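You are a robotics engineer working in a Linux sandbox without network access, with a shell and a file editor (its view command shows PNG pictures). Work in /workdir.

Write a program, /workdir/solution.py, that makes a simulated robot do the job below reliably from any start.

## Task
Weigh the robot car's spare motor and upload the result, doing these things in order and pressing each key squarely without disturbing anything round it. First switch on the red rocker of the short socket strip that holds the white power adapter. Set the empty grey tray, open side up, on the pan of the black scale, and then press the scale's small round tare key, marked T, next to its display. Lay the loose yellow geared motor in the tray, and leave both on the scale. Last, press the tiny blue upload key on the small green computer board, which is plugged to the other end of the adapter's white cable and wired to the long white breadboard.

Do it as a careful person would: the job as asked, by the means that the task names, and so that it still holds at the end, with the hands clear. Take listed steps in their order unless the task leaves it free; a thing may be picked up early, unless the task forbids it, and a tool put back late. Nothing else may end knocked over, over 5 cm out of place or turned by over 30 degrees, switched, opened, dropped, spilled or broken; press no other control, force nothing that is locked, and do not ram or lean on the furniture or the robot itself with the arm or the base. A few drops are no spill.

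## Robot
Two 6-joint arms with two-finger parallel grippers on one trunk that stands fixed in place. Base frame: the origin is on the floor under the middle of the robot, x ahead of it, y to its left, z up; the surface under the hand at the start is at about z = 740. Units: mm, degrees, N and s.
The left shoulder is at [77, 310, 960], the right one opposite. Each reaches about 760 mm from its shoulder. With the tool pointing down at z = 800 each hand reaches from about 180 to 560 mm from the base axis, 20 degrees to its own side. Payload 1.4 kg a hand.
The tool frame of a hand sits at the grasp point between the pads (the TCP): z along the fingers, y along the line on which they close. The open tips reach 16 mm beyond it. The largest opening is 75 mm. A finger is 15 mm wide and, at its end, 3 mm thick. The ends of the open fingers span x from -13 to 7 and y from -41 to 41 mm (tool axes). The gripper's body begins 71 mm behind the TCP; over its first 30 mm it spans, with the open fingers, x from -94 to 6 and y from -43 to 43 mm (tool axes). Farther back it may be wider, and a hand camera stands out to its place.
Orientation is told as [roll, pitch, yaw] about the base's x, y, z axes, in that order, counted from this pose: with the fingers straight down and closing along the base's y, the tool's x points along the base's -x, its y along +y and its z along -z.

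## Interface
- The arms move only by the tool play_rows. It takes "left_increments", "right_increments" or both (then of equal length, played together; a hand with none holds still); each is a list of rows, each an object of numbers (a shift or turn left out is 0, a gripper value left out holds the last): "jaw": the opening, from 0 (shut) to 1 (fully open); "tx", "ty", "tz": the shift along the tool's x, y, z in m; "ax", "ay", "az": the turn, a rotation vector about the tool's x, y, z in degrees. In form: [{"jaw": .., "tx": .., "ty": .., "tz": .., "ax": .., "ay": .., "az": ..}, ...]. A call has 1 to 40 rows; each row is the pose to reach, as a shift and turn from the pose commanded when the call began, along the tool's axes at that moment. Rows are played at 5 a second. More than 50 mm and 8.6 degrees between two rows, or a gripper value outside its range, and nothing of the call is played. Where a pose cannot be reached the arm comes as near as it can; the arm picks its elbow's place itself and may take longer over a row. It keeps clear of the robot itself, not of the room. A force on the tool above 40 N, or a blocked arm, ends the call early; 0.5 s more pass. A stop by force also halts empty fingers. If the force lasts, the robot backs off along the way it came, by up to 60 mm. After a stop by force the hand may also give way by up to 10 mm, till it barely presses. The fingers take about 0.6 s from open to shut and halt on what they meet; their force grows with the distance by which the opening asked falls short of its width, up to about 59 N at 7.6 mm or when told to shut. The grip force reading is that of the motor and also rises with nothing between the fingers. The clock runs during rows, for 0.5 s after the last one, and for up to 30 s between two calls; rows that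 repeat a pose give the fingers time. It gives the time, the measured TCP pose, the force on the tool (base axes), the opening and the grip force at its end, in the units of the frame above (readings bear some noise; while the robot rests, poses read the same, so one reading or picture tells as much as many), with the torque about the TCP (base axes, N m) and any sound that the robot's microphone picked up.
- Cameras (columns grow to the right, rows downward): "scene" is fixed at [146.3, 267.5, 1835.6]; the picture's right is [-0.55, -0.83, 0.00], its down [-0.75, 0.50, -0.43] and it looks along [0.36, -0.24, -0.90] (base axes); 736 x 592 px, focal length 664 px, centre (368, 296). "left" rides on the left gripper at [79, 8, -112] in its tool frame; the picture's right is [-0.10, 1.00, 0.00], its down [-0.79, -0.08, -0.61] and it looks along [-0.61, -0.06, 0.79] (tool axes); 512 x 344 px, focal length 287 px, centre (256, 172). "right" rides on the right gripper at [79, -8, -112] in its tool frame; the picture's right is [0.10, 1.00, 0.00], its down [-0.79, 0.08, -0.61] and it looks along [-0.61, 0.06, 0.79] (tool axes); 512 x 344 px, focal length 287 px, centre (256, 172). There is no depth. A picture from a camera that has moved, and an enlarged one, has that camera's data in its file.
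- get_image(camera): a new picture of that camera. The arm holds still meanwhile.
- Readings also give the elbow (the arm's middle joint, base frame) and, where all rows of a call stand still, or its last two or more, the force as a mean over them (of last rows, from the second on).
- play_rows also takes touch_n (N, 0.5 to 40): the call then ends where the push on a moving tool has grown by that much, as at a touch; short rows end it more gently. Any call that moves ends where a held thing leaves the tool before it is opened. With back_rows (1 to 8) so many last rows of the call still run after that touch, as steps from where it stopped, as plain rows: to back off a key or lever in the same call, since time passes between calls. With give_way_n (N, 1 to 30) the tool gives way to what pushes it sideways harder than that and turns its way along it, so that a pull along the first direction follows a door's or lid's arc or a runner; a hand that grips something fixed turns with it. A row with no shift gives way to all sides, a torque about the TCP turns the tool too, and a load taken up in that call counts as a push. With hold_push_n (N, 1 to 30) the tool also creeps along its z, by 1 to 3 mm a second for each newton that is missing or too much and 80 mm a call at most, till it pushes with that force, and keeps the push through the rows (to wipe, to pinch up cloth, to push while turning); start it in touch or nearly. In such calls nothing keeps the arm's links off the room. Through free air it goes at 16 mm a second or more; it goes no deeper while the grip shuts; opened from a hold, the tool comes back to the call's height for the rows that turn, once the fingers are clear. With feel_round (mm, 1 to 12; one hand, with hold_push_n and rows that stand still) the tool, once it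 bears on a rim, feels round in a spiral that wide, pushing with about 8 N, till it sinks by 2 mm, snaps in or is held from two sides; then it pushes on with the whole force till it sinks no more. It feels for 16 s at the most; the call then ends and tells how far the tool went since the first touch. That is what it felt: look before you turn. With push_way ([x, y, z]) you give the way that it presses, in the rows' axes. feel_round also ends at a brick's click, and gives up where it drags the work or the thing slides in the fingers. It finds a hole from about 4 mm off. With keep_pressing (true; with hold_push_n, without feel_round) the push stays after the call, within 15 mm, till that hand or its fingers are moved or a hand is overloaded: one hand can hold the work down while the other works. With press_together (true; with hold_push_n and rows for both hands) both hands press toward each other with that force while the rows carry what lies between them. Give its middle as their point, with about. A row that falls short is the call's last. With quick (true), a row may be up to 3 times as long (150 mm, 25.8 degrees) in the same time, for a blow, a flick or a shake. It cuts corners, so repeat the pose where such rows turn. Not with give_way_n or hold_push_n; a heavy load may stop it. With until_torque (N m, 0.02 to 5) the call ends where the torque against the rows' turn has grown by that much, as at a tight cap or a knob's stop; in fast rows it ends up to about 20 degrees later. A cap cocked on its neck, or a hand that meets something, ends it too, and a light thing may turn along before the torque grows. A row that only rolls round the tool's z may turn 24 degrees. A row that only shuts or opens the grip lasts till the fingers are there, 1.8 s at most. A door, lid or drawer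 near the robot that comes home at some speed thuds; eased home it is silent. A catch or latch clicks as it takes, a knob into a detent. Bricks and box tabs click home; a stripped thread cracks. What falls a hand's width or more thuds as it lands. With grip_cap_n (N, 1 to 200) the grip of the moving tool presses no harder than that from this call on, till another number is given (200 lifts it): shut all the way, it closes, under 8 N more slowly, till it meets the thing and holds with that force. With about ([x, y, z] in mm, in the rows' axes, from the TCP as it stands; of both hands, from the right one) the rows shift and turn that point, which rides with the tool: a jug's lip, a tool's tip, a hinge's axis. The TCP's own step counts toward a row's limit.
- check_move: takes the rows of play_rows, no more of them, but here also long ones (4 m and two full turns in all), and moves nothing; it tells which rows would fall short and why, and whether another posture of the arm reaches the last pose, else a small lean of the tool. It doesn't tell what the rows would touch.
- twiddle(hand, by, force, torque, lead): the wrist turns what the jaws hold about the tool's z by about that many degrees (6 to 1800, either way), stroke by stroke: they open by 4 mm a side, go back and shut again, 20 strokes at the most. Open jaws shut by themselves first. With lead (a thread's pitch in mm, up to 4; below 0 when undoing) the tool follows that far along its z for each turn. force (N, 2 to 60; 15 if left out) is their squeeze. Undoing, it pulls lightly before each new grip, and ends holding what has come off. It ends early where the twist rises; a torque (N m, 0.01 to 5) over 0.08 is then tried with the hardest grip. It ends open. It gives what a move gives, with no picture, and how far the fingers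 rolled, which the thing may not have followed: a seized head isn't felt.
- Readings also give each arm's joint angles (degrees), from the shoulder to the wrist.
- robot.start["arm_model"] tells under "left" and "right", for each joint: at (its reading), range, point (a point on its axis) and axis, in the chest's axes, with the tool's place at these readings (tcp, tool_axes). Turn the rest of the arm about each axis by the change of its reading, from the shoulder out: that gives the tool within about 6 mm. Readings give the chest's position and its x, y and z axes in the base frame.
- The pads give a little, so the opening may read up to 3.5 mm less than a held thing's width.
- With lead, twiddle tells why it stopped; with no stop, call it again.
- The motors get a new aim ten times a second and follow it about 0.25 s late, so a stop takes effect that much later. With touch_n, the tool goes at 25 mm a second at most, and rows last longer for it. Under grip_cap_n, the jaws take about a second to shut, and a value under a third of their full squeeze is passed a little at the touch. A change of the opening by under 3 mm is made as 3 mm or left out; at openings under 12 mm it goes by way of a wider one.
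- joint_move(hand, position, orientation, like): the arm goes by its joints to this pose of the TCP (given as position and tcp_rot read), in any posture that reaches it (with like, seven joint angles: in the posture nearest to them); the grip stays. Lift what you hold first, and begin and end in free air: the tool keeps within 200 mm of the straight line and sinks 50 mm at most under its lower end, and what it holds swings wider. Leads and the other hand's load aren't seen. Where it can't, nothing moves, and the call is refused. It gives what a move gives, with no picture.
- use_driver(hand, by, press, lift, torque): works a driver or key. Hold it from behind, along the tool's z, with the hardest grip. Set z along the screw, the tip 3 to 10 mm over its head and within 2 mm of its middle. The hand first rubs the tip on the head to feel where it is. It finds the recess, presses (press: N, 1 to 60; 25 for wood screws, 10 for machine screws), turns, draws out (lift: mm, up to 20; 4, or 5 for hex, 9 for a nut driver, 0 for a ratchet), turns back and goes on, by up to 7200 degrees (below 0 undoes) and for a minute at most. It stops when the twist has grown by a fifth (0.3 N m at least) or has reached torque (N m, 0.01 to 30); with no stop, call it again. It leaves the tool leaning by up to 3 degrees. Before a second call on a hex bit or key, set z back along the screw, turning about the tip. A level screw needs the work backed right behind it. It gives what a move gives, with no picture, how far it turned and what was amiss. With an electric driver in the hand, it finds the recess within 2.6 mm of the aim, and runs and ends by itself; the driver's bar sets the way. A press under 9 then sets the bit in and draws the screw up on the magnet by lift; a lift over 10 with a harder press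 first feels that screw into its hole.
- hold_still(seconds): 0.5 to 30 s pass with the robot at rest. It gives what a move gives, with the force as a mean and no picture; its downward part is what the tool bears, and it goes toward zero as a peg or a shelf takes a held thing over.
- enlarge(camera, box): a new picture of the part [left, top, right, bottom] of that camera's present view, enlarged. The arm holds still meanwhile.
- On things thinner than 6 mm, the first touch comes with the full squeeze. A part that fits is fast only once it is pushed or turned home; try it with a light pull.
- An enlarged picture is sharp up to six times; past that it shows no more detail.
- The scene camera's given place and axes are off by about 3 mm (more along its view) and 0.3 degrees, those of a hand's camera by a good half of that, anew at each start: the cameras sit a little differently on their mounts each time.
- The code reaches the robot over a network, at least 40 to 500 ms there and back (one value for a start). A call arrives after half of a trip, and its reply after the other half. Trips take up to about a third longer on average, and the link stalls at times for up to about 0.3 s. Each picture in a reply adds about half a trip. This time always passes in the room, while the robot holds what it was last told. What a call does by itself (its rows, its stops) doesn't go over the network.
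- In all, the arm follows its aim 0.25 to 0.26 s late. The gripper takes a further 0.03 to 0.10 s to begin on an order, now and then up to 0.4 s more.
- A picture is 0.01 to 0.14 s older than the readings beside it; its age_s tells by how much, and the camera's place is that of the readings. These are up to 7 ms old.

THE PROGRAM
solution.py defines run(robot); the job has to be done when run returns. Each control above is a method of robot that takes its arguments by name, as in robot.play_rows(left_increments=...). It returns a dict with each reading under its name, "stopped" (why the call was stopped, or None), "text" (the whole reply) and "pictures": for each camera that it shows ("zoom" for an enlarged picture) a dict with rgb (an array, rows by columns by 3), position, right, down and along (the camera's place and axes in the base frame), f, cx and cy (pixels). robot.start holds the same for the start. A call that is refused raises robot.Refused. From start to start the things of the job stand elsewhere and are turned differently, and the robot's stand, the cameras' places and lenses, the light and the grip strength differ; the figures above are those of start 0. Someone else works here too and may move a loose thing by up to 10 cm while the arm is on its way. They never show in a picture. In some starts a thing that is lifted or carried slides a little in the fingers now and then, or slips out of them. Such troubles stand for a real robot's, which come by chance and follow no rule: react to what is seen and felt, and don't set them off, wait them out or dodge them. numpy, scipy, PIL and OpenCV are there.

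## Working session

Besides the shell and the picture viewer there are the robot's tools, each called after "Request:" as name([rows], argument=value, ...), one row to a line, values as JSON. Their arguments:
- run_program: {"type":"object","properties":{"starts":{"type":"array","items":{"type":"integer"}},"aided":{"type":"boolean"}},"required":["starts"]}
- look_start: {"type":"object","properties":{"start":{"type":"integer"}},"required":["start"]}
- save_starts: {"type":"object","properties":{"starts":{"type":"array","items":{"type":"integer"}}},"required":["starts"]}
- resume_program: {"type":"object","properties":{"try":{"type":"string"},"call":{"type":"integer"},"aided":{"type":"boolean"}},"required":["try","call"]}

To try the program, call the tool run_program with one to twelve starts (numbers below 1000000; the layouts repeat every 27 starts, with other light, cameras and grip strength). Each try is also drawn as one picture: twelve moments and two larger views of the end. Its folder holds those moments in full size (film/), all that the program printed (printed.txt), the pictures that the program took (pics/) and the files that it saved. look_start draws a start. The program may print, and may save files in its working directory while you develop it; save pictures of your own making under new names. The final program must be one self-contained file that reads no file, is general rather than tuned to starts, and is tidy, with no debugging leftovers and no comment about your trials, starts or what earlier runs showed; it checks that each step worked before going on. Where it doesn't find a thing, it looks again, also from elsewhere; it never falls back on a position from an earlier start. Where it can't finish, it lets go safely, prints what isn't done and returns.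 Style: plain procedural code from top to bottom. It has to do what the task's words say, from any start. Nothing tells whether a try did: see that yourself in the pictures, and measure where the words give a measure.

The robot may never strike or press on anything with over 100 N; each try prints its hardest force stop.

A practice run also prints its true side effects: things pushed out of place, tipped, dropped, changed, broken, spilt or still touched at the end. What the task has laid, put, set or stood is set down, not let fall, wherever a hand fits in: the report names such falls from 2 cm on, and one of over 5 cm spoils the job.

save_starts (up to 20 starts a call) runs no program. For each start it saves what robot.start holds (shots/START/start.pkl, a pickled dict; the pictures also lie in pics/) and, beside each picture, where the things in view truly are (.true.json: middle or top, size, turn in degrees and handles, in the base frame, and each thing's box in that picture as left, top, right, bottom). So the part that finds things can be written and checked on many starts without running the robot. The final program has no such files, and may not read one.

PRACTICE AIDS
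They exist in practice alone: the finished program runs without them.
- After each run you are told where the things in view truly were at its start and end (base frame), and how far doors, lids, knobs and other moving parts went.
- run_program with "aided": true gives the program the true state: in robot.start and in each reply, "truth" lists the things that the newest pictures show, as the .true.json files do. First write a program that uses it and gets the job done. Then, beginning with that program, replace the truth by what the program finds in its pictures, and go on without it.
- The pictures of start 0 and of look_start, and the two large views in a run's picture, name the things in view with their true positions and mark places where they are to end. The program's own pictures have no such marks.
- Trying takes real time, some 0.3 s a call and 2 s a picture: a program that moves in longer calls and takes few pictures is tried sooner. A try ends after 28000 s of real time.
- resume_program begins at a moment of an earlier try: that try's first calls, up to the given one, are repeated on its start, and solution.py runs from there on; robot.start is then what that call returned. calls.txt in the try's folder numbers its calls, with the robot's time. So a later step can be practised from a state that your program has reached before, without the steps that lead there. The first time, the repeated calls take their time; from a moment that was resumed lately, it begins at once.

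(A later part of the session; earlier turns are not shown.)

View /workdir/dev/m1.png

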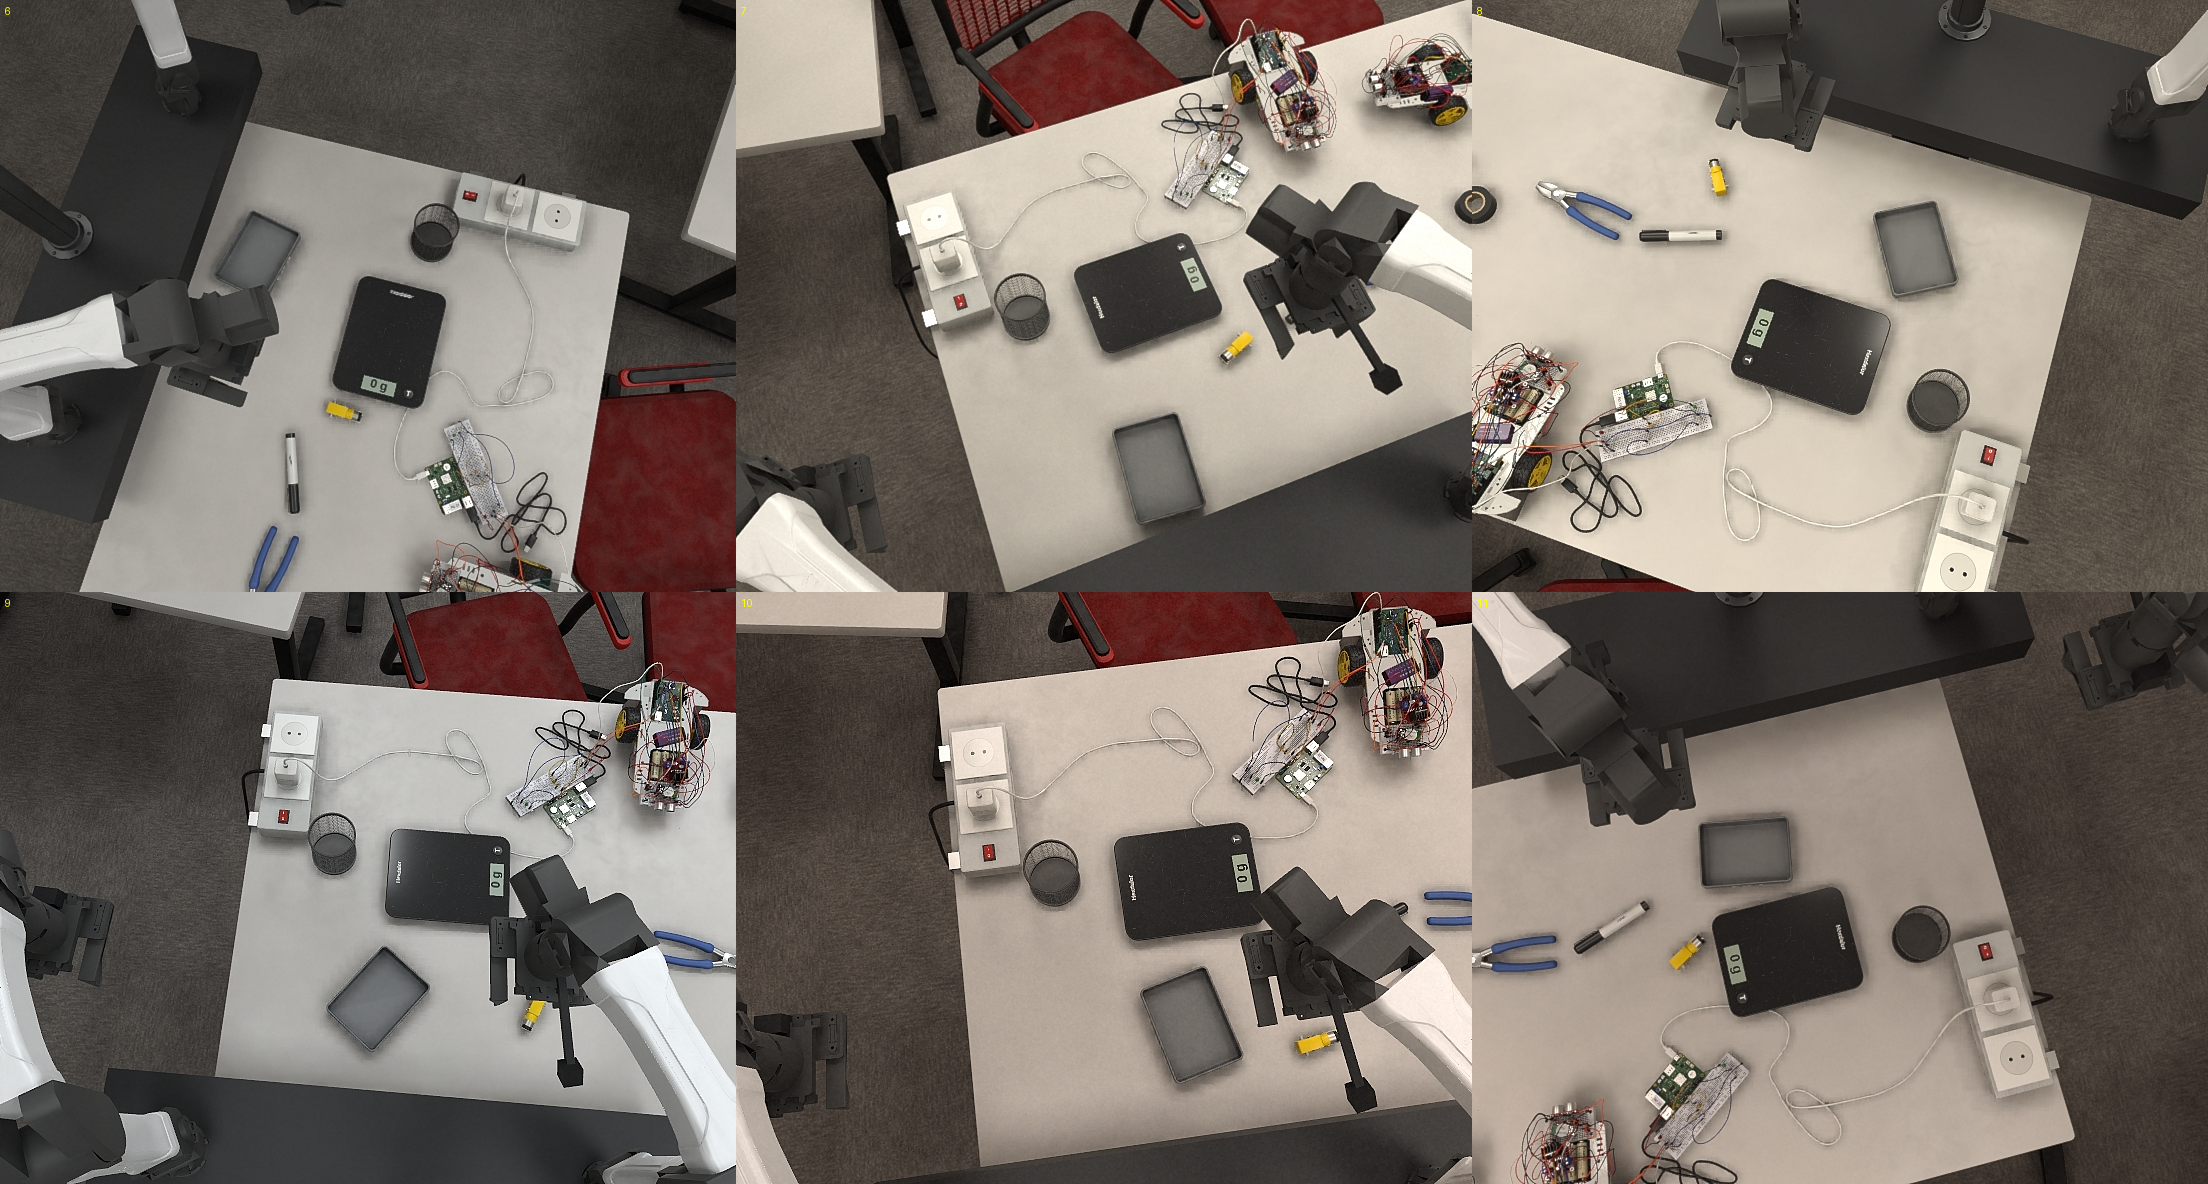

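View /workdir/dev/m4.png

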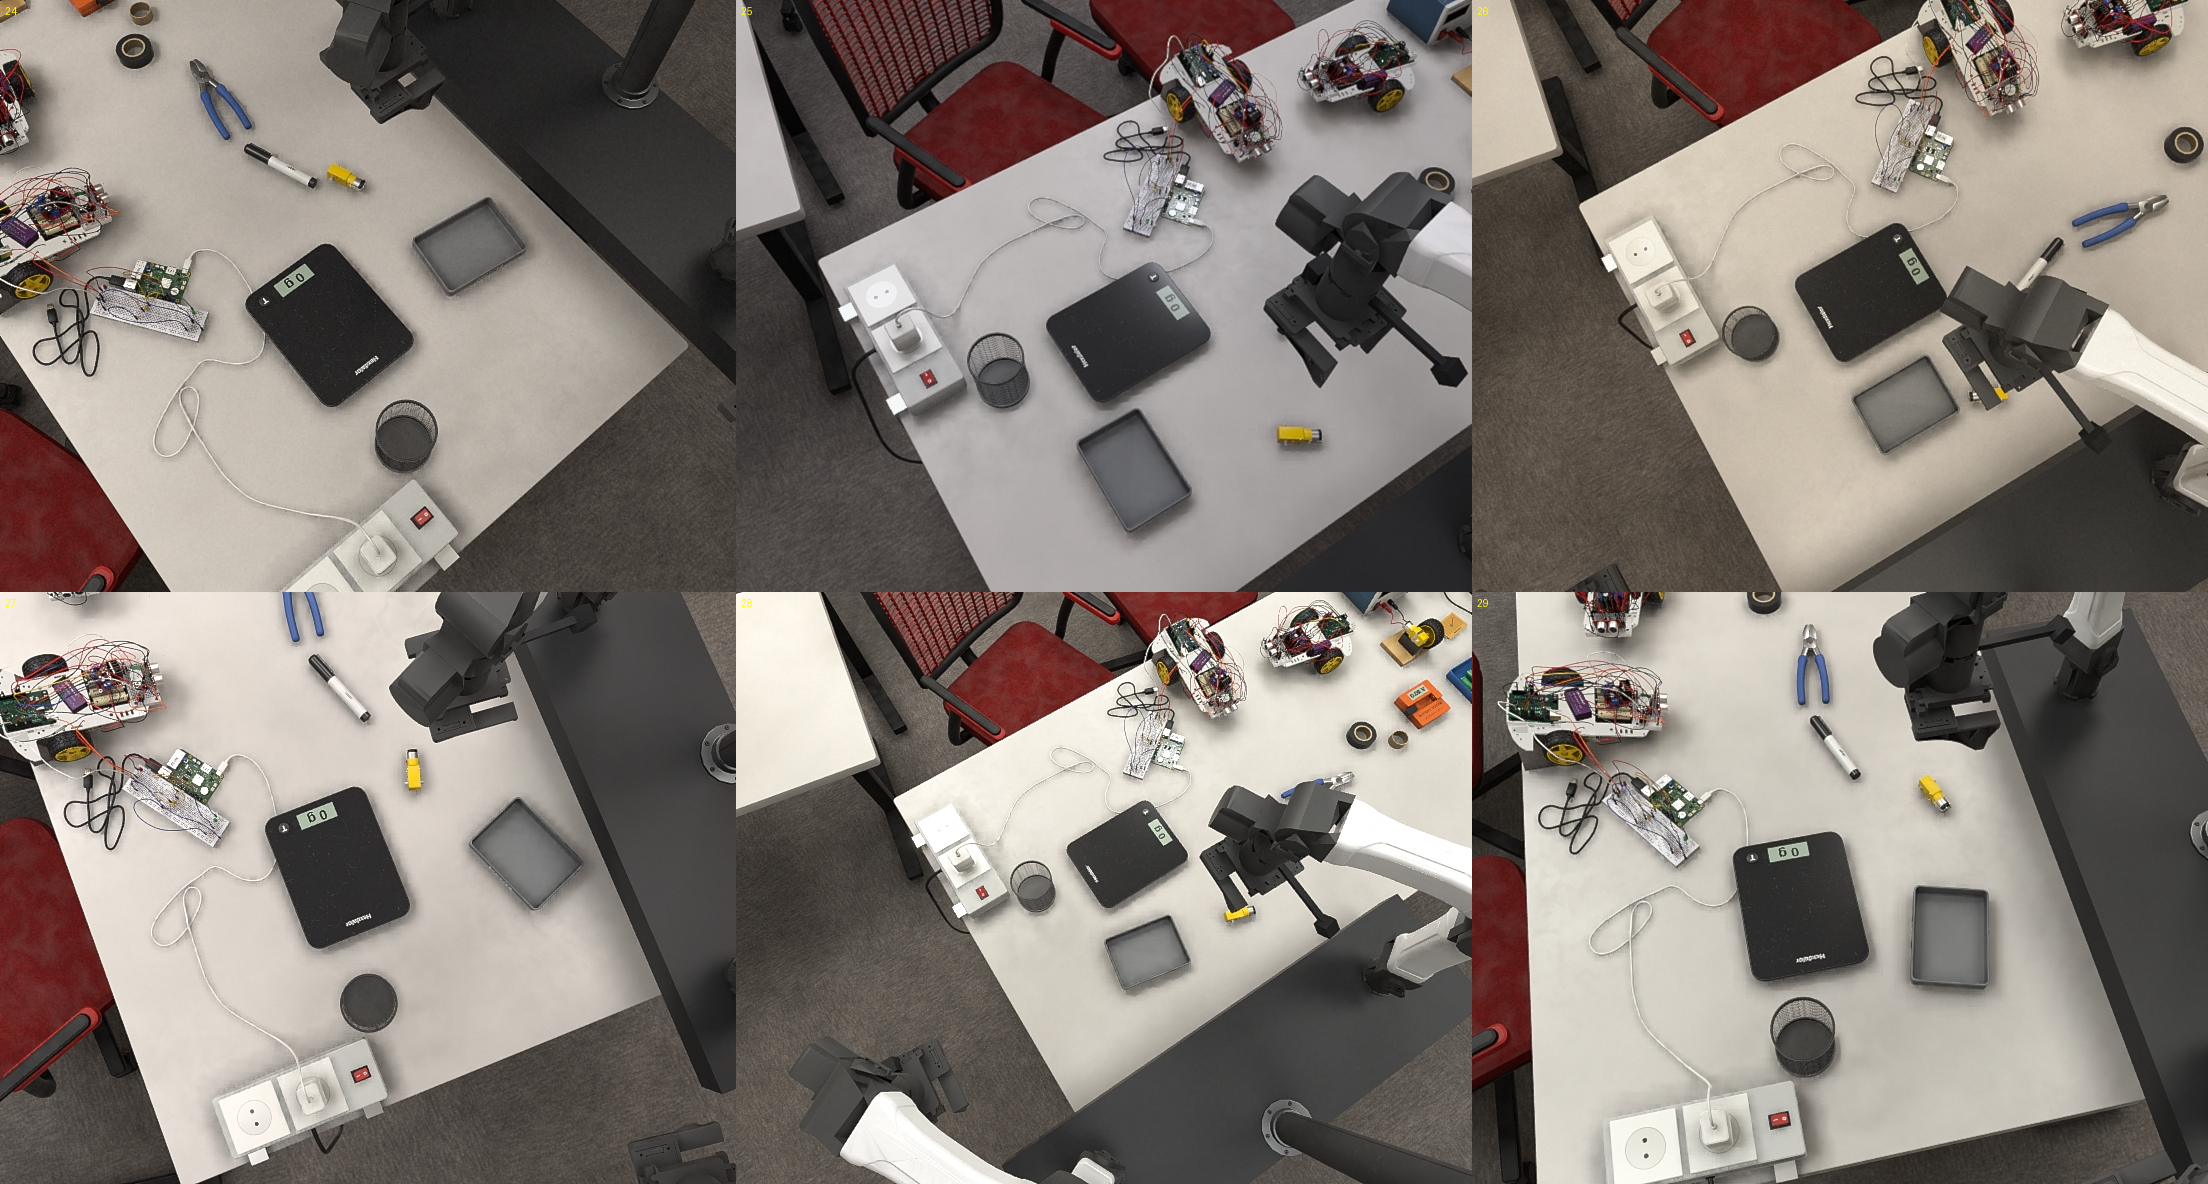

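```bash
cd /workdir; python3 -c "
import json,pickle,numpy as np
np.set_printoptions(precision=2,suppress=True)
for n in range(40):
    s=pickle.load(open(f'shots/{n}/start.pkl','rb'))
    p=s['pictures']['scene']
    print(n,p['position'],p['along'],p['f'],s['pictures']['right']['f'],s['pictures']['left']['f'],s['left_position'],s['right_position'],s['right_tcp_rot'],s['chest position'])
"; for n in 7 12; do cat shots/$n/pics/*.true.json | python3 -c "
import sys,re
t=sys.stdin.read()
for m in re.finditer(r'\{\"name\": \"(computer|jumper|pliers)[^}]*\}',t): print(m.group(0))"; done
```

```text
0 [ 146.3  267.5 1835.6] [ 0.36 -0.24 -0.9 ] 663.6 286.8 286.8 [270.0, 450.3, 1014.2] [304.3, -134.5, 1014.8] [0.5, 0.1, 0.4] [0.1, -0.2, 960.2]
1 [ 542.1  411.6 2187.5] [-0.03 -0.33 -0.94] 813.3 286.8 286.8 [274.2, 452.0, 1012.2] [250.5, -107.6, 1014.0] [-0.4, 0.6, 0.4] [0.1, -0.2, 960.1]
2 [ 210.5  180.  1837.6] [ 0.3  -0.1  -0.95] 643.7 286.8 286.8 [272.1, 447.5, 1012.4] [301.2, -140.8, 1014.7] [0.5, 0.1, 0.2] [-0.0, 0.0, 959.8]
3 [ 274.7  132.8 1850.9] [ 0.28 -0.11 -0.95] 784.2 286.8 286.8 [258.4, 464.3, 1011.6] [300.0, -145.1, 1014.3] [0.3, 0.1, 0.1] [0.0, -0.3, 960.0]
4 [ 682.7  331.8 1813.4] [-0.18 -0.34 -0.92] 810.9 286.8 286.8 [275.8, 440.4, 1011.5] [302.3, -139.4, 1014.8] [0.4, 0.0, 0.1] [-0.1, 0.0, 960.1]
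5 [ 420.2  348.2 1841.6] [ 0.08 -0.4  -0.91] 725.0 286.8 286.8 [270.5, 455.6, 1013.4] [303.8, -136.3, 1014.2] [-0.6, 0.3, 0.3] [-0.0, -0.0, 959.8]
6 [ 543.4 -209.8 1831.6] [-0.06  0.24 -0.97] 592.6 286.8 286.8 [256.5, 466.7, 1012.4] [300.6, -148.2, 1018.1] [0.0, -0.4, 0.1] [-0.1, -0.1, 960.0]
7 [ 128.8  206.  1835.1] [ 0.37 -0.13 -0.92] 682.1 286.8 286.8 [254.4, 468.8, 1014.3] [305.1, -136.3, 1014.6] [-0.2, -0.3, 0.1] [0.0, 0.1, 960.0]
8 [ 765.4   54.  1827.6] [-0.28 -0.1  -0.95] 693.7 286.8 286.8 [277.0, 443.4, 1012.1] [283.1, -175.0, 1014.6] [0.5, -0.1, 0.2] [0.1, 0.1, 960.0]
9 [ 166.9   55.6 1851.5] [ 0.3   0.02 -0.95] 641.0 286.8 286.8 [273.0, 448.7, 1012.1] [292.0, -157.2, 1014.4] [0.0, 0.7, 0.1] [-0.0, -0.1, 959.9]
10 [ 280.9   99.3 1869.3] [ 0.23 -0.03 -0.97] 726.2 286.8 286.8 [275.3, 444.3, 1011.0] [304.6, -134.3, 1014.6] [0.3, 0.1, 0.1] [0.1, 0.2, 960.1]
11 [ 636.9   -6.8 1860.4] [-0.16  0.04 -0.99] 679.5 286.8 286.8 [275.8, 441.2, 1011.6] [280.9, -176.9, 1014.0] [0.2, 0.5, 0.3] [0.0, -0.1, 959.9]
12 [ 641.2  -48.6 1865.2] [-0.16  0.07 -0.98] 598.6 286.8 286.8 [278.8, 439.2, 1013.8] [325.4, -223.1, 1015.0] [0.5, -0.3, 0.0] [-0.0, 0.1, 960.0]
13 [ 500.7   39.4 1880.9] [-0.05  0.04 -1.  ] 483.2 286.8 286.8 [263.7, 464.7, 1013.9] [253.6, -98.3, 1015.3] [0.5, 0.1, 0.2] [0.0, 0.1, 959.9]
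14 [ 364.9  274.3 1870.4] [ 0.13 -0.28 -0.95] 656.1 286.8 286.8 [258.9, 463.2, 1011.1] [305.3, -136.5, 1014.8] [-0.1, -0.4, 0.1] [0.2, 0.0, 960.1]
15 [ 254.5  176.9 1882.5] [ 0.27 -0.17 -0.95] 670.7 286.8 286.8 [274.0, 446.7, 1012.3] [303.4, -141.6, 1014.6] [-0.3, -0.4, 0.1] [-0.0, -0.0, 960.0]
16 [ 558.9    6.3 1891. ] [-0.08  0.02 -1.  ] 703.7 286.8 286.8 [278.6, 446.9, 1013.2] [251.5, -104.9, 1014.9] [0.4, 0.1, 0.2] [-0.0, 0.2, 960.1]
17 [ 516.1  -70.8 1877.7] [-0.05  0.1  -0.99] 470.1 286.8 286.8 [275.5, 442.3, 1012.4] [301.5, -150.9, 1017.8] [0.3, -1.2, 0.0] [0.0, -0.0, 960.1]
18 [ 807.7   21.7 2200.6] [-0.26 -0.04 -0.96] 813.3 286.8 286.8 [276.7, 442.0, 1012.1] [303.0, -139.4, 1015.2] [0.7, -0.4, 0.1] [-0.1, 0.2, 959.9]
19 [ 648.2  378.8 1818.8] [-0.15 -0.35 -0.92] 767.3 286.8 286.8 [257.2, 466.3, 1011.2] [306.1, -134.8, 1014.4] [-0.2, -0.4, 0.2] [-0.1, 0.1, 960.0]
20 [ 672.1  251.3 1853.8] [-0.16 -0.24 -0.96] 788.9 286.8 286.8 [254.7, 474.0, 1012.9] [260.4, -84.9, 1014.3] [-0.1, -0.4, 0.1] [-0.1, 0.0, 960.1]
21 [ 686.1  -73.3 1851.4] [-0.22  0.09 -0.97] 611.6 286.8 286.8 [269.3, 451.8, 1012.0] [286.4, -167.5, 1014.6] [0.0, 0.7, 0.3] [-0.0, 0.1, 960.0]
22 [ 177.8  193.3 1857. ] [ 0.34 -0.2  -0.92] 700.0 286.8 286.8 [276.2, 442.2, 1012.2] [305.2, -133.4, 1015.5] [0.7, -0.2, 0.1] [0.1, -0.0, 960.0]
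23 [ 446.6   35.1 1880.5] [ 0.03  0.04 -1.  ] 593.9 286.8 286.8 [256.3, 471.5, 1014.4] [260.9, -82.6, 1014.2] [-0.2, -0.3, 0.1] [-0.1, -0.0, 959.9]
24 [ 746.6  319.5 1809.9] [-0.24 -0.3  -0.92] 751.9 286.8 286.8 [263.8, 464.9, 1012.8] [303.4, -135.3, 1014.9] [0.5, 0.1, 0.2] [-0.1, -0.1, 960.2]
25 [ 163.1  194.  1823.6] [ 0.41 -0.26 -0.88] 750.6 286.8 286.8 [283.6, 434.2, 1012.8] [315.9, -235.4, 1014.8] [0.4, 0.0, -0.1] [0.0, -0.1, 959.9]
26 [ 388.7   79.3 1876.2] [ 0.15 -0.09 -0.98] 663.3 286.8 286.8 [273.5, 452.2, 1012.6] [306.9, -129.6, 1015.1] [0.7, -0.3, 0.1] [0.1, 0.0, 960.1]
27 [ 552.5   84.6 1895.6] [-0.04 -0.1  -0.99] 735.0 286.8 286.8 [268.9, 449.7, 1013.6] [285.5, -171.1, 1014.3] [0.5, 0.1, 0.4] [0.0, -0.0, 959.8]
28 [ 228.9  193.3 1838.1] [ 0.25 -0.16 -0.96] 535.0 286.8 286.8 [271.1, 448.4, 1010.9] [299.1, -148.2, 1015.1] [0.1, 0.5, 0.5] [-0.1, 0.0, 959.9]
29 [ 582.7  425.5 1806.1] [-0.09 -0.44 -0.89] 788.8 286.8 286.8 [275.3, 450.9, 1012.4] [292.7, -157.9, 1014.6] [0.5, 0.0, 0.2] [-0.0, -0.0, 960.1]
30 [ 226.5  357.4 1802.1] [ 0.31 -0.36 -0.88] 718.8 286.8 286.8 [260.4, 466.7, 1012.9] [254.0, -102.1, 1014.1] [-0.1, -0.3, 0.2] [0.0, -0.1, 960.0]
31 [ 460.6  395.9 1815.2] [ 0.02 -0.44 -0.9 ] 750.9 286.8 286.8 [276.7, 441.1, 1011.7] [296.8, -160.1, 1017.5] [0.2, -1.2, 0.1] [0.1, -0.1, 960.2]
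32 [ 748.6    7.6 1841.8] [-0.28  0.02 -0.96] 680.0 286.8 286.8 [269.2, 452.9, 1012.0] [296.6, -156.7, 1017.6] [-0.1, -0.5, 0.2] [0.0, -0.0, 960.0]
33 [ 744.7  292.7 1819.7] [-0.24 -0.28 -0.93] 751.9 286.8 286.8 [259.2, 470.5, 1013.6] [296.8, -146.8, 1015.3] [0.0, 0.6, 0.5] [0.0, 0.0, 960.3]
34 [ 475.6  415.3 1837.9] [-0.02 -0.4  -0.92] 767.2 286.8 286.8 [254.8, 468.4, 1014.3] [255.8, -97.3, 1014.0] [-0.2, -0.3, 0.1] [0.2, -0.0, 960.0]
35 [  93.5   72.3 1801.2] [ 0.39  0.01 -0.92] 651.4 286.8 286.8 [276.8, 443.6, 1011.7] [284.3, -172.7, 1014.6] [0.5, -0.1, 0.2] [0.0, 0.1, 960.1]
36 [ 686.8  199.1 1857.5] [-0.18 -0.22 -0.96] 748.1 286.8 286.8 [272.7, 448.2, 1012.3] [281.6, -175.4, 1014.2] [0.0, 0.7, 0.1] [0.0, -0.1, 960.0]
37 [ 354.2  328.6 1841.3] [ 0.15 -0.37 -0.92] 670.8 286.8 286.8 [274.1, 443.4, 1010.9] [305.6, -131.6, 1014.8] [0.4, 0.1, 0.1] [-0.1, 0.0, 960.0]
38 [ 376.6  294.4 1837.7] [ 0.12 -0.34 -0.93] 642.3 286.8 286.8 [277.8, 442.4, 1011.5] [283.9, -171.9, 1013.9] [0.2, 0.5, 0.3] [0.0, -0.0, 959.9]
39 [ 604.1  271.4 1854.1] [-0.11 -0.28 -0.95] 813.3 286.8 286.8 [279.4, 439.2, 1014.1] [290.0, -164.0, 1014.9] [0.7, -0.3, 0.0] [0.0, -0.0, 960.0]
{"name": "pliers", "centre": [427.0, -470.0, 748.0], "size": [173.0, 40.0, 16.0], "yaw": -98.0, "tilt": 1, "foot_top_z": [738.0, 757.0], "handles": [[440.0, -431.0, 747.0]]}
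{"name": "computer power plug", "centre": [651.0, -238.0, 744.0], "size": [11.0, 7.0, 16.0], "yaw": -54.0, "tilt": 90, "foot_top_z": [741.0, 748.0]}
{"name": "pliers", "centre": [427.0, -470.0, 748.0], "size": [173.0, 40.0, 16.0], "yaw": -98.0, "tilt": 1, "foot_top_z": [738.0, 757.0], "handles": [[440.0, -431.0, 747.0]], "box": [0, 74, 80, 97]}
{"name": "computer power plug", "centre": [651.0, -238.0, 744.0], "size": [11.0, 7.0, 16.0], "yaw": -54.0, "tilt": 90, "foot_top_z": [741.0, 748.0], "box": [182, 204, 193, 214]}
{"name": "pliers", "centre": [427.0, -470.0, 748.0], "size": [173.0, 40.0, 16.0], "yaw": -98.0, "tilt": 1, "foot_top_z": [738.0, 757.0], "handles": [[440.0, -431.0, 747.0]]}
{"name": "computer power plug", "centre": [651.0, -238.0, 744.0], "size": [11.0, 7.0, 16.0], "yaw": -54.0, "tilt": 90, "foot_top_z": [741.0, 748.0], "box": [494, 199, 507, 209]}
{"name": "pliers", "centre": [427.0, -520.0, 748.0], "size": [173.0, 40.0, 16.0], "yaw": -98.0, "tilt": 1, "foot_top_z": [738.0, 757.0], "handles": [[440.0, -481.0, 747.0]]}
{"name": "computer power plug", "centre": [651.0, -288.0, 744.0], "size": [11.0, 7.0, 16.0], "yaw": -54.0, "tilt": 90, "foot_top_z": [741.0, 748.0]}
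{"name": "jumper wire", "centre": [696.0, -239.0, 774.0], "corners": [[711.0, -263.0, 759.0], [688.0, -215.0, 768.0], [688.0, -215.0, 763.0], [711.0, -263.0, 759.0]], "top_z": 781.0}
{"name": "jumper wire", "centre": [702.0, -227.0, 781.0], "corners": [[704.0, -254.0, 770.0], [699.0, -200.0, 763.0], [699.0, -200.0, 763.0], [704.0, -254.0, 775.0]], "top_z": 794.0}
{"name": "jumper wire", "centre": [721.0, -273.0, 810.0], "corners": [[739.0, -275.0, 856.0], [708.0, -259.0, 759.0], [702.0, -264.0, 792.0], [728.0, -283.0, 801.0]], "top_z": 856.0}
{"name": "pliers", "centre": [427.0, -520.0, 748.0], "size": [173.0, 40.0, 16.0], "yaw": -98.0, "tilt": 1, "foot_top_z": [738.0, 757.0], "handles": [[440.0, -481.0, 747.0]], "box": [0, 81, 101, 104]}
{"name": "computer power plug", "centre": [651.0, -288.0, 744.0], "size": [11.0, 7.0, 16.0], "yaw": -54.0, "tilt": 90, "foot_top_z": [741.0, 748.0], "box": [199, 215, 209, 226]}
{"name": "jumper wire", "centre": [696.0, -239.0, 774.0], "corners": [[711.0, -263.0, 759.0], [688.0, -215.0, 768.0], [688.0, -215.0, 763.0], [711.0, -263.0, 759.0]], "top_z": 781.0}
{"name": "jumper wire", "centre": [702.0, -227.0, 781.0], "corners": [[704.0, -254.0, 770.0], [699.0, -200.0, 763.0], [699.0, -200.0, 763.0], [704.0, -254.0, 775.0]], "top_z": 794.0}
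{"name": "jumper wire", "centre": [721.0, -273.0, 810.0], "corners": [[739.0, -275.0, 856.0], [708.0, -259.0, 759.0], [702.0, -264.0, 792.0], [728.0, -283.0, 801.0]], "top_z": 856.0}
{"name": "pliers", "centre": [427.0, -520.0, 748.0], "size": [173.0, 40.0, 16.0], "yaw": -98.0, "tilt": 1, "foot_top_z": [738.0, 757.0], "handles": [[440.0, -481.0, 747.0]], "box": [41, 380, 134, 424]}
{"name": "computer power plug", "centre": [651.0, -288.0, 744.0], "size": [11.0, 7.0, 16.0], "yaw": -54.0, "tilt": 90, "foot_top_z": [741.0, 748.0], "box": [244, 461, 257, 471]}
{"name": "jumper wire", "centre": [696.0, -239.0, 774.0], "corners": [[711.0, -263.0, 759.0], [688.0, -215.0, 768.0], [688.0, -215.0, 763.0], [711.0, -263.0, 759.0]], "top_z": 781.0, "box": [275, 470, 296, 495]}
{"name": "jumper wire", "centre": [702.0, -227.0, 781.0], "corners": [[704.0, -254.0, 770.0], [699.0, -200.0, 763.0], [699.0, -200.0, 763.0], [704.0, -254.0, 775.0]], "top_z": 794.0, "box": [277, 472, 306, 489]}
{"name": "jumper wire", "centre": [721.0, -273.0, 810.0], "corners": [[739.0, -275.0, 856.0], [708.0, -259.0, 759.0], [702.0, -264.0, 792.0], [728.0, -283.0, 801.0]], "top_z": 856.0, "box": [262, 491, 277, 523]}
```

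```bash
cd /workdir; cat > solution.py <<'E'
import numpy as np, json
def proj(p,X):
    d=np.asarray(X,float)-p['position']
    z=d@p['along']
    return p['cx']+p['f']*(d@p['right'])/z, p['cy']+p['f']*(d@p['down'])/z
def run(robot):
    s=robot.start
    T={t['name']:t for t in s['truth']} if isinstance(s['truth'],list) else s['truth']
    p=s['pictures']['scene']
    tare=np.array(T['kitchen scale tare button']['centre'])
    for X,h in ((tare+[75,-150,-10],62),(tare+[75,-150,-10],30),(T['short socket rail switch']['centre'],50),(tare,50),(T['geared motor']['centre'],50),(T['grey recycling tray']['centre'],70)):
        u,v=proj(p,X)
        r=robot.enlarge(camera='scene',box=[int(u-h),int(v-h),int(u+h),int(v+h)])
        z=r['pictures']['zoom']
        print([int(u-h),int(v-h),int(u+h),int(v+h)],{k:(v.shape if k=='rgb' else v) for k,v in z.items()}, r.keys())
        print(r['text'])
        print(json.dumps(r.get('truth')))
E
```

```text
(no output)
```

Request:
run_program(starts=[4], aided=true)

```text
start 4: the program ran to its end; ended at 2 s after 6 calls; force stops 0; side effects: none; picture: runs/003_start4/film.png
truly, at the start (base frame, mm): short socket rail switch middle [619.0, 235.0, 784.0], turned to -12.0 degrees (shut -12.0, open 12.0); grey recycling tray middle [351.0, -79.0, 751.0], turned 12.0 degrees; kitchen scale pan top [540.0, -52.0, 758.0], turned 0.0 degrees; kitchen scale tare button middle [595.0, -156.0, 759.0], slid to -0.0 (shut 0.0, open 2.0); geared motor middle [404.0, -240.0, 751.0], turned 82.0 degrees; grey recycling tray floor top [351.0, -79.0, 742.0], turned 12.0 degrees; marker pen middle [430.0, -340.0, 749.0], turned -70.0 degrees; kitchen scale middle [540.0, -70.0, 749.0], turned 0.0 degrees
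truly, at the end (base frame, mm): short socket rail switch middle [619.0, 235.0, 784.0], turned to -12.0 degrees (shut -12.0, open 12.0); grey recycling tray middle [351.0, -79.0, 751.0], turned 12.0 degrees; kitchen scale pan top [540.0, -52.0, 758.0], turned 0.0 degrees; kitchen scale tare button middle [595.0, -156.0, 759.0], slid to -0.0 (shut 0.0, open 2.0); geared motor middle [404.0, -240.0, 751.0], turned 82.0 degrees; grey recycling tray floor top [351.0, -79.0, 742.0], turned 12.0 degrees; marker pen middle [430.0, -340.0, 749.0], turned -70.0 degrees; kitchen scale middle [540.0, -70.0, 749.0], turned 0.0 degrees
truly, parts that move: short socket rail switch turns from -12 (shut) to 12 (open) degrees: -12 at the start, -12 to -12 on the way, -12 at the end; kitchen scale tare button slides from 0 (shut) to 2 (open) mm: -0 at the start, -0 to -0 on the way, -0 at the end; upload button slides from 0 (shut) to 1 (open) mm: -0 at the start, -0 to -0 on the way, -0 at the end
, "yaw": 12.0, "tilt": 0, "foot_top_z": [740.0, 762.0]}, {"name": "kitchen scale pan", "top": [540.0, -52.0, 758.0], "size": [146.0, 140.0], "yaw": 0.0}, {"name": "kitchen scale tare button", "centre": [595.0, -156.0, 759.0], "handles": [[595.0, -156.0, 761.0]], "moves": "slides", "axis": [0.0, 0.0, -1.0], "now": -0.0, "shut_open": [0.0, 2.0]}, {"name": "geared motor", "centre": [404.0, -240.0, 751.0], "size": [18.0, 64.0, 22.0], "yaw": 82.0, "tilt": 0, "foot_top_z": [740.0, 762.0]}, {"name": "grey recycling tray floor", "top": [351.0, -79.0, 742.0], "size": [136.0, 96.0], "yaw": 12.0}, {"name": "marker pen", "centre": [430.0, -340.0, 749.0], "size": [135.0, 20.0, 18.0], "yaw": -70.0, "tilt": 0, "foot_top_z": [740.0, 758.0]}, {"name": "kitchen scale", "centre": [540.0, -70.0, 749.0], "size":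 [170.0, 220.0, 18.0], "yaw": 0.0, "tilt": 0, "foot_top_z": [740.0, 758.0]}]
[363, 177, 503, 317] {'position': array([ 682.7,  331.8, 1813.4]), 'right': array([-0.8791,  0.4767,  0.    ]), 'down': array([ 0.4401,  0.8116, -0.3841]), 'along': array([-0.1831, -0.3376, -0.9233]), 'f': 3428.9, 'cx': 93.1, 'cy': 503.2, 'age_s': 0.113, 'rgb': (592, 736, 3)} dict_keys(['stopped', 'text', '4.23 times; it has an f, cx and cy of its own', 'truth', 'pictures'])
4.23 times; it has an f, cx and cy of its own
[{"name": "short socket rail switch", "centre": [619.0, 235.0, 784.0], "handles": [[619.0, 235.0, 787.0]], "moves": "turns", "axis": [0.0, 1.0, 0.0], "pivot": [620.0, 235.0, 782.0], "now": -12.0, "shut_open": [-12.0, 12.0]}, {"name": "grey recycling tray", "centre": [351.0, -79.0, 751.0], "size": [150.0, 110.0, 22.0], "yaw": 12.0, "tilt": 0, "foot_top_z": [740.0, 762.0]}, {"name": "kitchen scale pan", "top": [540.0, -52.0, 758.0], "size": [146.0, 140.0], "yaw": 0.0}, {"name": "kitchen scale tare button", "centre": [595.0, -156.0, 759.0], "handles": [[595.0, -156.0, 761.0]], "moves": "slides", "axis": [0.0, 0.0, -1.0], "now": -0.0, "shut_open": [0.0, 2.0]}, {"name": "geared motor", "centre": [404.0, -240.0, 751.0], "size": [18.0, 64.0, 22.0], "yaw": 82.0, "tilt": 0, "foot_top_z": [740.0, 762.0]}, {"name": "grey recycling tray floor", "top": [351.0, -79.0, 742.0], "size": [136.0, 96.0], "yaw": 12.0}, {"name": "marker pen", "centre": [430.0, -340.0, 749.0], "size": [135.0, 20.0, 18.0], "yaw": -70.0, "tilt": 0, "foot_top_z": [740.0, 758.0]}, {"name": "kitchen scale", "centre": [540.0, -70.0, 749.0], "size": [170.0, 220.0, 18.0], "yaw": 0.0, "tilt": 0, "foot_top_z": [740.0, 758.0]}]
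```

```bash
cd /workdir; ls -R runs/003_start4; cat runs/003_start4/calls.txt; grep -o '"name": "[^"]*"' runs/003_start4/printed.txt | sort | uniq -c; grep -o '{"name": "upload[^}]*}' runs/003_start4/printed.txt; grep '^\[[0-9]' runs/003_start4/printed.txt | cut -c1-30,190-300; python3 -c "
from PIL import Image
import glob
fs=sorted(glob.glob('runs/003_start4/pics/*zoom*.png'))
W=Image.new('RGB',(736*3,592*2))
for i,f in enumerate(fs): W.paste(Image.open(f),((i%3)*736,(i//3)*592))
W.save('dev/a.png')"
```

```text
runs/003_start4:
calls.txt
film
film.png
pics
printed.txt
solution.py

runs/003_start4/film:
00_0s.png
01_0s.png
02_0s.png
03_0s.png
04_0s.png
05_0s.png
06_2s.png
07_2s.png
08_2s.png
09_2s.png
10_2s.png
11_2s.png

runs/003_start4/pics:
000_left.json
000_left.png
000_right.json
000_right.png
000_scene.json
000_scene.png
001_zoom.json
001_zoom.png
002_zoom.json
002_zoom.png
003_zoom.json
003_zoom.png
004_zoom.json
004_zoom.png
005_zoom.json
005_zoom.png
006_zoom.json
006_zoom.png
1 0.2 s enlarge
2 0.6 s enlarge
3 1.0 s enlarge
4 1.4 s enlarge
5 1.8 s enlarge
6 2.2 s enlarge
      6 "name": "geared motor"
      6 "name": "grey recycling tray floor"
      6 "name": "grey recycling tray"
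      6 "name": "kitchen scale pan"
      6 "name": "kitchen scale tare button"
      6 "name": "kitchen scale"
      6 "name": "marker pen"
      6 "name": "short socket rail switch"
      2 "name": "upload button"
{"name": "upload button", "centre": [702.0, -319.0, 751.0], "moves": "slides", "axis": [0.0, 0.0, -1.0], "now": -0.0, "shut_open": [0.0, 1.0]}
{"name": "upload button", "centre": [702.0, -319.0, 751.0], "moves": "slides", "axis": [0.0, 0.0, -1.0], "now": -0.0, "shut_open": [0.0, 1.0]}
[108, 156, 232, 280] {'positio -0.9233]), 'f': 3871.3, 'cx': 1313.3, 'cy': 668.4, 'age_s': 0.085, 'rgb': (592, 736, 3)} dict_keys(['stopped',
[140, 188, 200, 248] {'positio -0.9233]), 'f': 8000.7, 'cx': 2321.6, 'cy': 1065.6, 'age_s': 0.113, 'rgb': (592, 736, 3)} dict_keys(['stopped'
[326, 481, 426, 581] {'positio -0.9233]), 'f': 4800.4, 'cx': 320.6, 'cy': -1095.2, 'age_s': 0.111, 'rgb': (592, 736, 3)} dict_keys(['stopped'
[208, 225, 308, 325] {'positio -0.9233]), 'f': 4800.4, 'cx': 1019.2, 'cy': 420.3, 'age_s': 0.096, 'rgb': (592, 736, 3)} dict_keys(['stopped',
[299, 127, 399, 227] {'positio -0.9233]), 'f': 4800.4, 'cx': 480.5, 'cy': 1000.5, 'age_s': 0.104, 'rgb': (592, 736, 3)} dict_keys(['stopped',
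[363, 177, 503, 317] {'positio -0.9233]), 'f': 3428.9, 'cx': 93.1, 'cy': 503.2, 'age_s': 0.113, 'rgb': (592, 736, 3)} dict_keys(['stopped', '
```

View /workdir/dev/a.png

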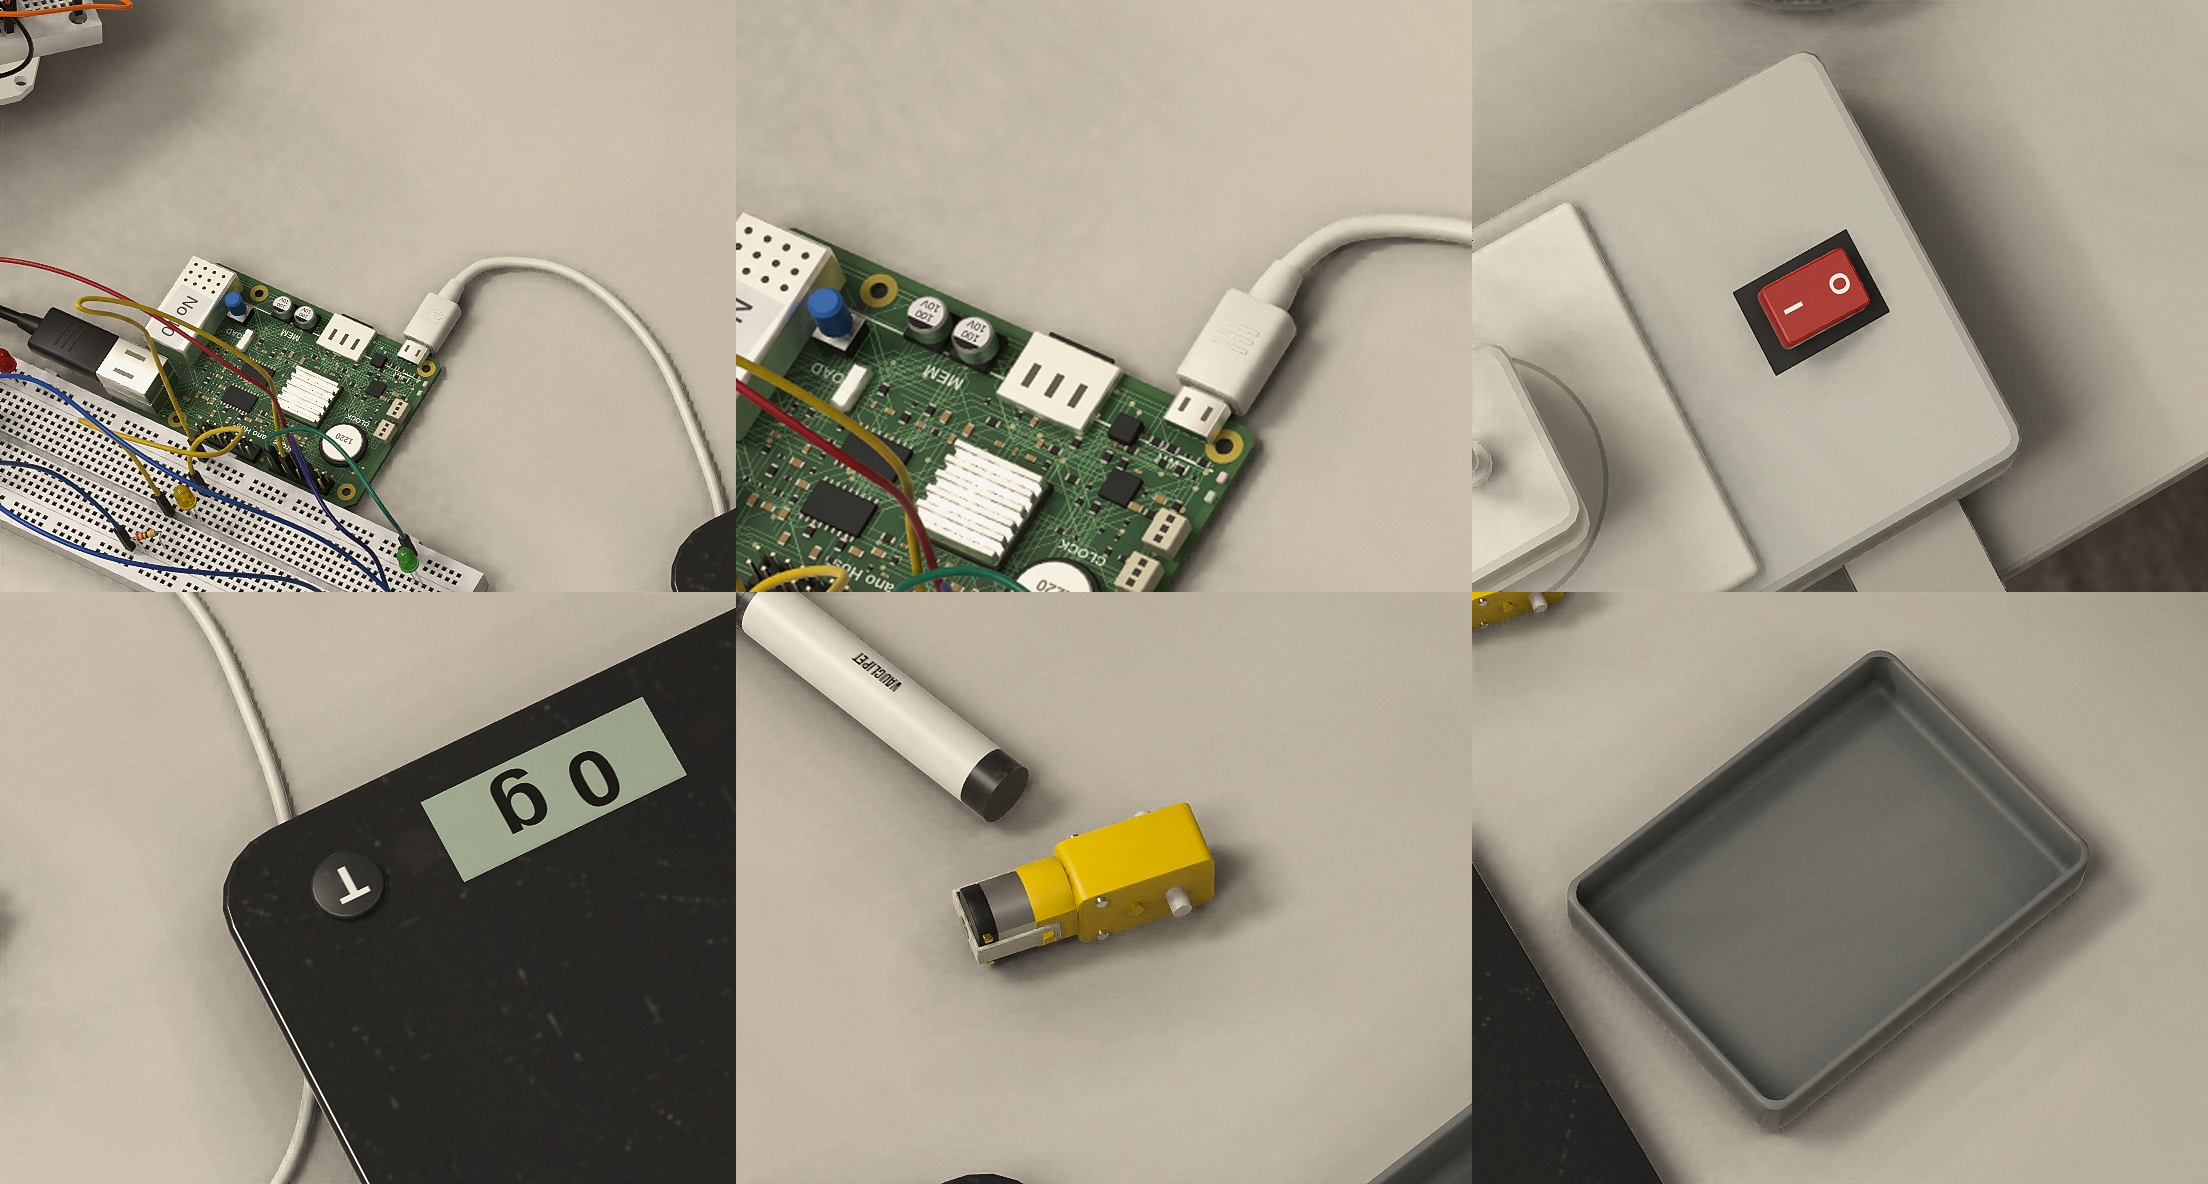

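```bash
cd /workdir; cat > dev/kin.py <<'E'
import numpy as np, pickle
from scipy.spatial.transform import Rotation as Rot
from scipy.optimize import least_squares
R0=np.diag([-1.,1,-1])
def rot(axis,deg):
    a=np.asarray(axis,float); return Rot.from_rotvec(a/np.linalg.norm(a)*np.radians(deg)).as_matrix()
def rpy(r): return Rot.from_euler('xyz',r,degrees=True).as_matrix()@R0
def fk(m,q,chest=np.array([0,0,960.]),pts=False):
    R=np.eye(3); t=np.zeros(3); P=[];A=[]
    for i in range(7):
        a=np.array(m['axis'][i]); p=np.array(m['point'][i])
        P.append(R@p+t+chest); A.append(R@a)
        if not a.any(): continue
        Q=rot(a,q[i]-m['at'][i])
        t=R@(p-Q@p)+t; R=R@Q
    out=R@np.array(m['tcp'])+t+chest, R@np.array(m['tool_axes']).T
    return out+(P,A) if pts else out
def ik(m,p,R,q0=None):
    q0=np.array(m['at'] if q0 is None else q0,float); idx=[0,1,3,4,5,6]
    lo=np.array(m['range'])[idx,0]; hi=np.array(m['range'])[idx,1]
    def res(x):
        q=np.zeros(7); q[idx]=x; a,B=fk(m,q)
        return np.r_[a-p,np.degrees(Rot.from_matrix(B@R.T).as_rotvec())*3]
    s=least_squares(res,np.clip(q0[idx],lo+.1,hi-.1),bounds=(lo,hi))
    q=np.zeros(7); q[idx]=s.x
    return q,np.linalg.norm(s.fun)
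E
cat > dev/t1.py <<'E'
from kin import *
np.set_printoptions(precision=1,suppress=True)
s=pickle.load(open('../shots/4/start.pkl','rb')); M=s['arm_model']
def pose(head,tilt,yaw):
    return rot([-np.sin(np.radians(head)),np.cos(np.radians(head)),0],-tilt)@rot([0,0,1],yaw)@R0
for name,h,X in (('key','right',[702,-319,756]),('key25','right',[752,-369,756]),('tare','right',[595,-156,761]),('tare25','right',[645,-206,761]),('sw','left',[625,235,787]),('sw25','left',[675,185,787])):
    j1=np.array([60,-300 if h=='right' else 300]); d=np.array(X[:2])-j1; head=np.degrees(np.arctan2(d[1],d[0]))
    for roll in (0,45,90,110,-90):
        for tilt in range(0,70,3):
            R=pose(head,tilt,head+roll)
            q,e=ik(M[h],np.array(X)-R[:,2]*16,R)
            if e<.5 and q[3]<150:
                print(name,roll,tilt,q); break
E
cd dev; python3 t1.py
```

```text
key 0 36 [-1.7 76.7  0.  34.3 33.  90.  -0. ]
key 45 33 [  1.4  78.4   0.   31.1  37.6  91.7 -42.4]
key 90 27 [  2.8  77.4   0.   33.9  41.7  92.  -86. ]
key 110 24 [   2.6   76.3    0.    36.2   43.6   91.7 -106.1]
key -90 27 [-6.2 77.4  0.  34.  41.7 88.  86. ]
key25 0 48 [-5.7 85.1  0.  23.7 23.2 90.  -0. ]
key25 45 45 [ -2.7  90.1   0.   13.7  31.1  92.1 -42.9]
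key25 90 39 [ -1.4  88.3   0.   18.3  34.5  92.7 -86.6]
key25 110 36 [  -1.6   85.5    0.    24.1   34.4   92.4 -106.7]
key25 -90 39 [-10.   88.2   0.   18.6  34.3  87.3  86.6]
tare 0 15 [15.1 77.7  0.  25.3 62.  90.  -0. ]
tare 45 12 [ 18.3  80.1   0.   20.7  67.2  90.7 -41.8]
tare 90 6 [ 19.8  76.6   0.   28.3  69.1  90.5 -85.3]
tare 110 3 [  19.5   75.1    0.    31.2   70.6   90.2 -105.5]
tare -90 6 [10.4 76.6  0.  28.4 69.  89.5 85.3]
tare25 0 24 [ 9.1 76.2  0.  29.9 49.9 90.  -0. ]
tare25 45 21 [ 12.3  78.1   0.   26.4  54.6  91.1 -42. ]
tare25 90 15 [ 13.7  76.    0.   31.2  57.8  91.2 -85.5]
tare25 110 12 [  13.5   74.7    0.    33.8   59.5   90.9 -105.7]
tare25 -90 15 [ 4.5 76.   0.  31.3 57.8 88.8 85.5]
sw 0 21 [ 6.6 68.8  0.  38.1 52.2 90.  -0. ]
sw 45 18 [ 3.3 70.   0.  36.1 56.  89.  41.9]
sw 90 9 [ 1.9 81.1  0.  13.8 76.1 89.3 85.4]
sw 110 6 [  2.1  77.    0.   22.1  75.   89.5 105.6]
sw -90 9 [ 11.2  81.1   0.   13.8  76.1  90.7 -85.4]
sw25 0 33 [10.6 72.1  0.  35.2 39.8 90.  -0. ]
sw25 45 30 [ 7.4 73.6  0.  32.4 44.  88.4 42.2]
sw25 90 24 [ 6.  72.4  0.  35.6 48.1 88.1 85.8]
sw25 110 21 [  6.3  71.4   0.   37.7  50.   88.4 106. ]
sw25 -90 24 [ 15.2  72.4   0.   35.6  48.1  91.9 -85.8]
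```

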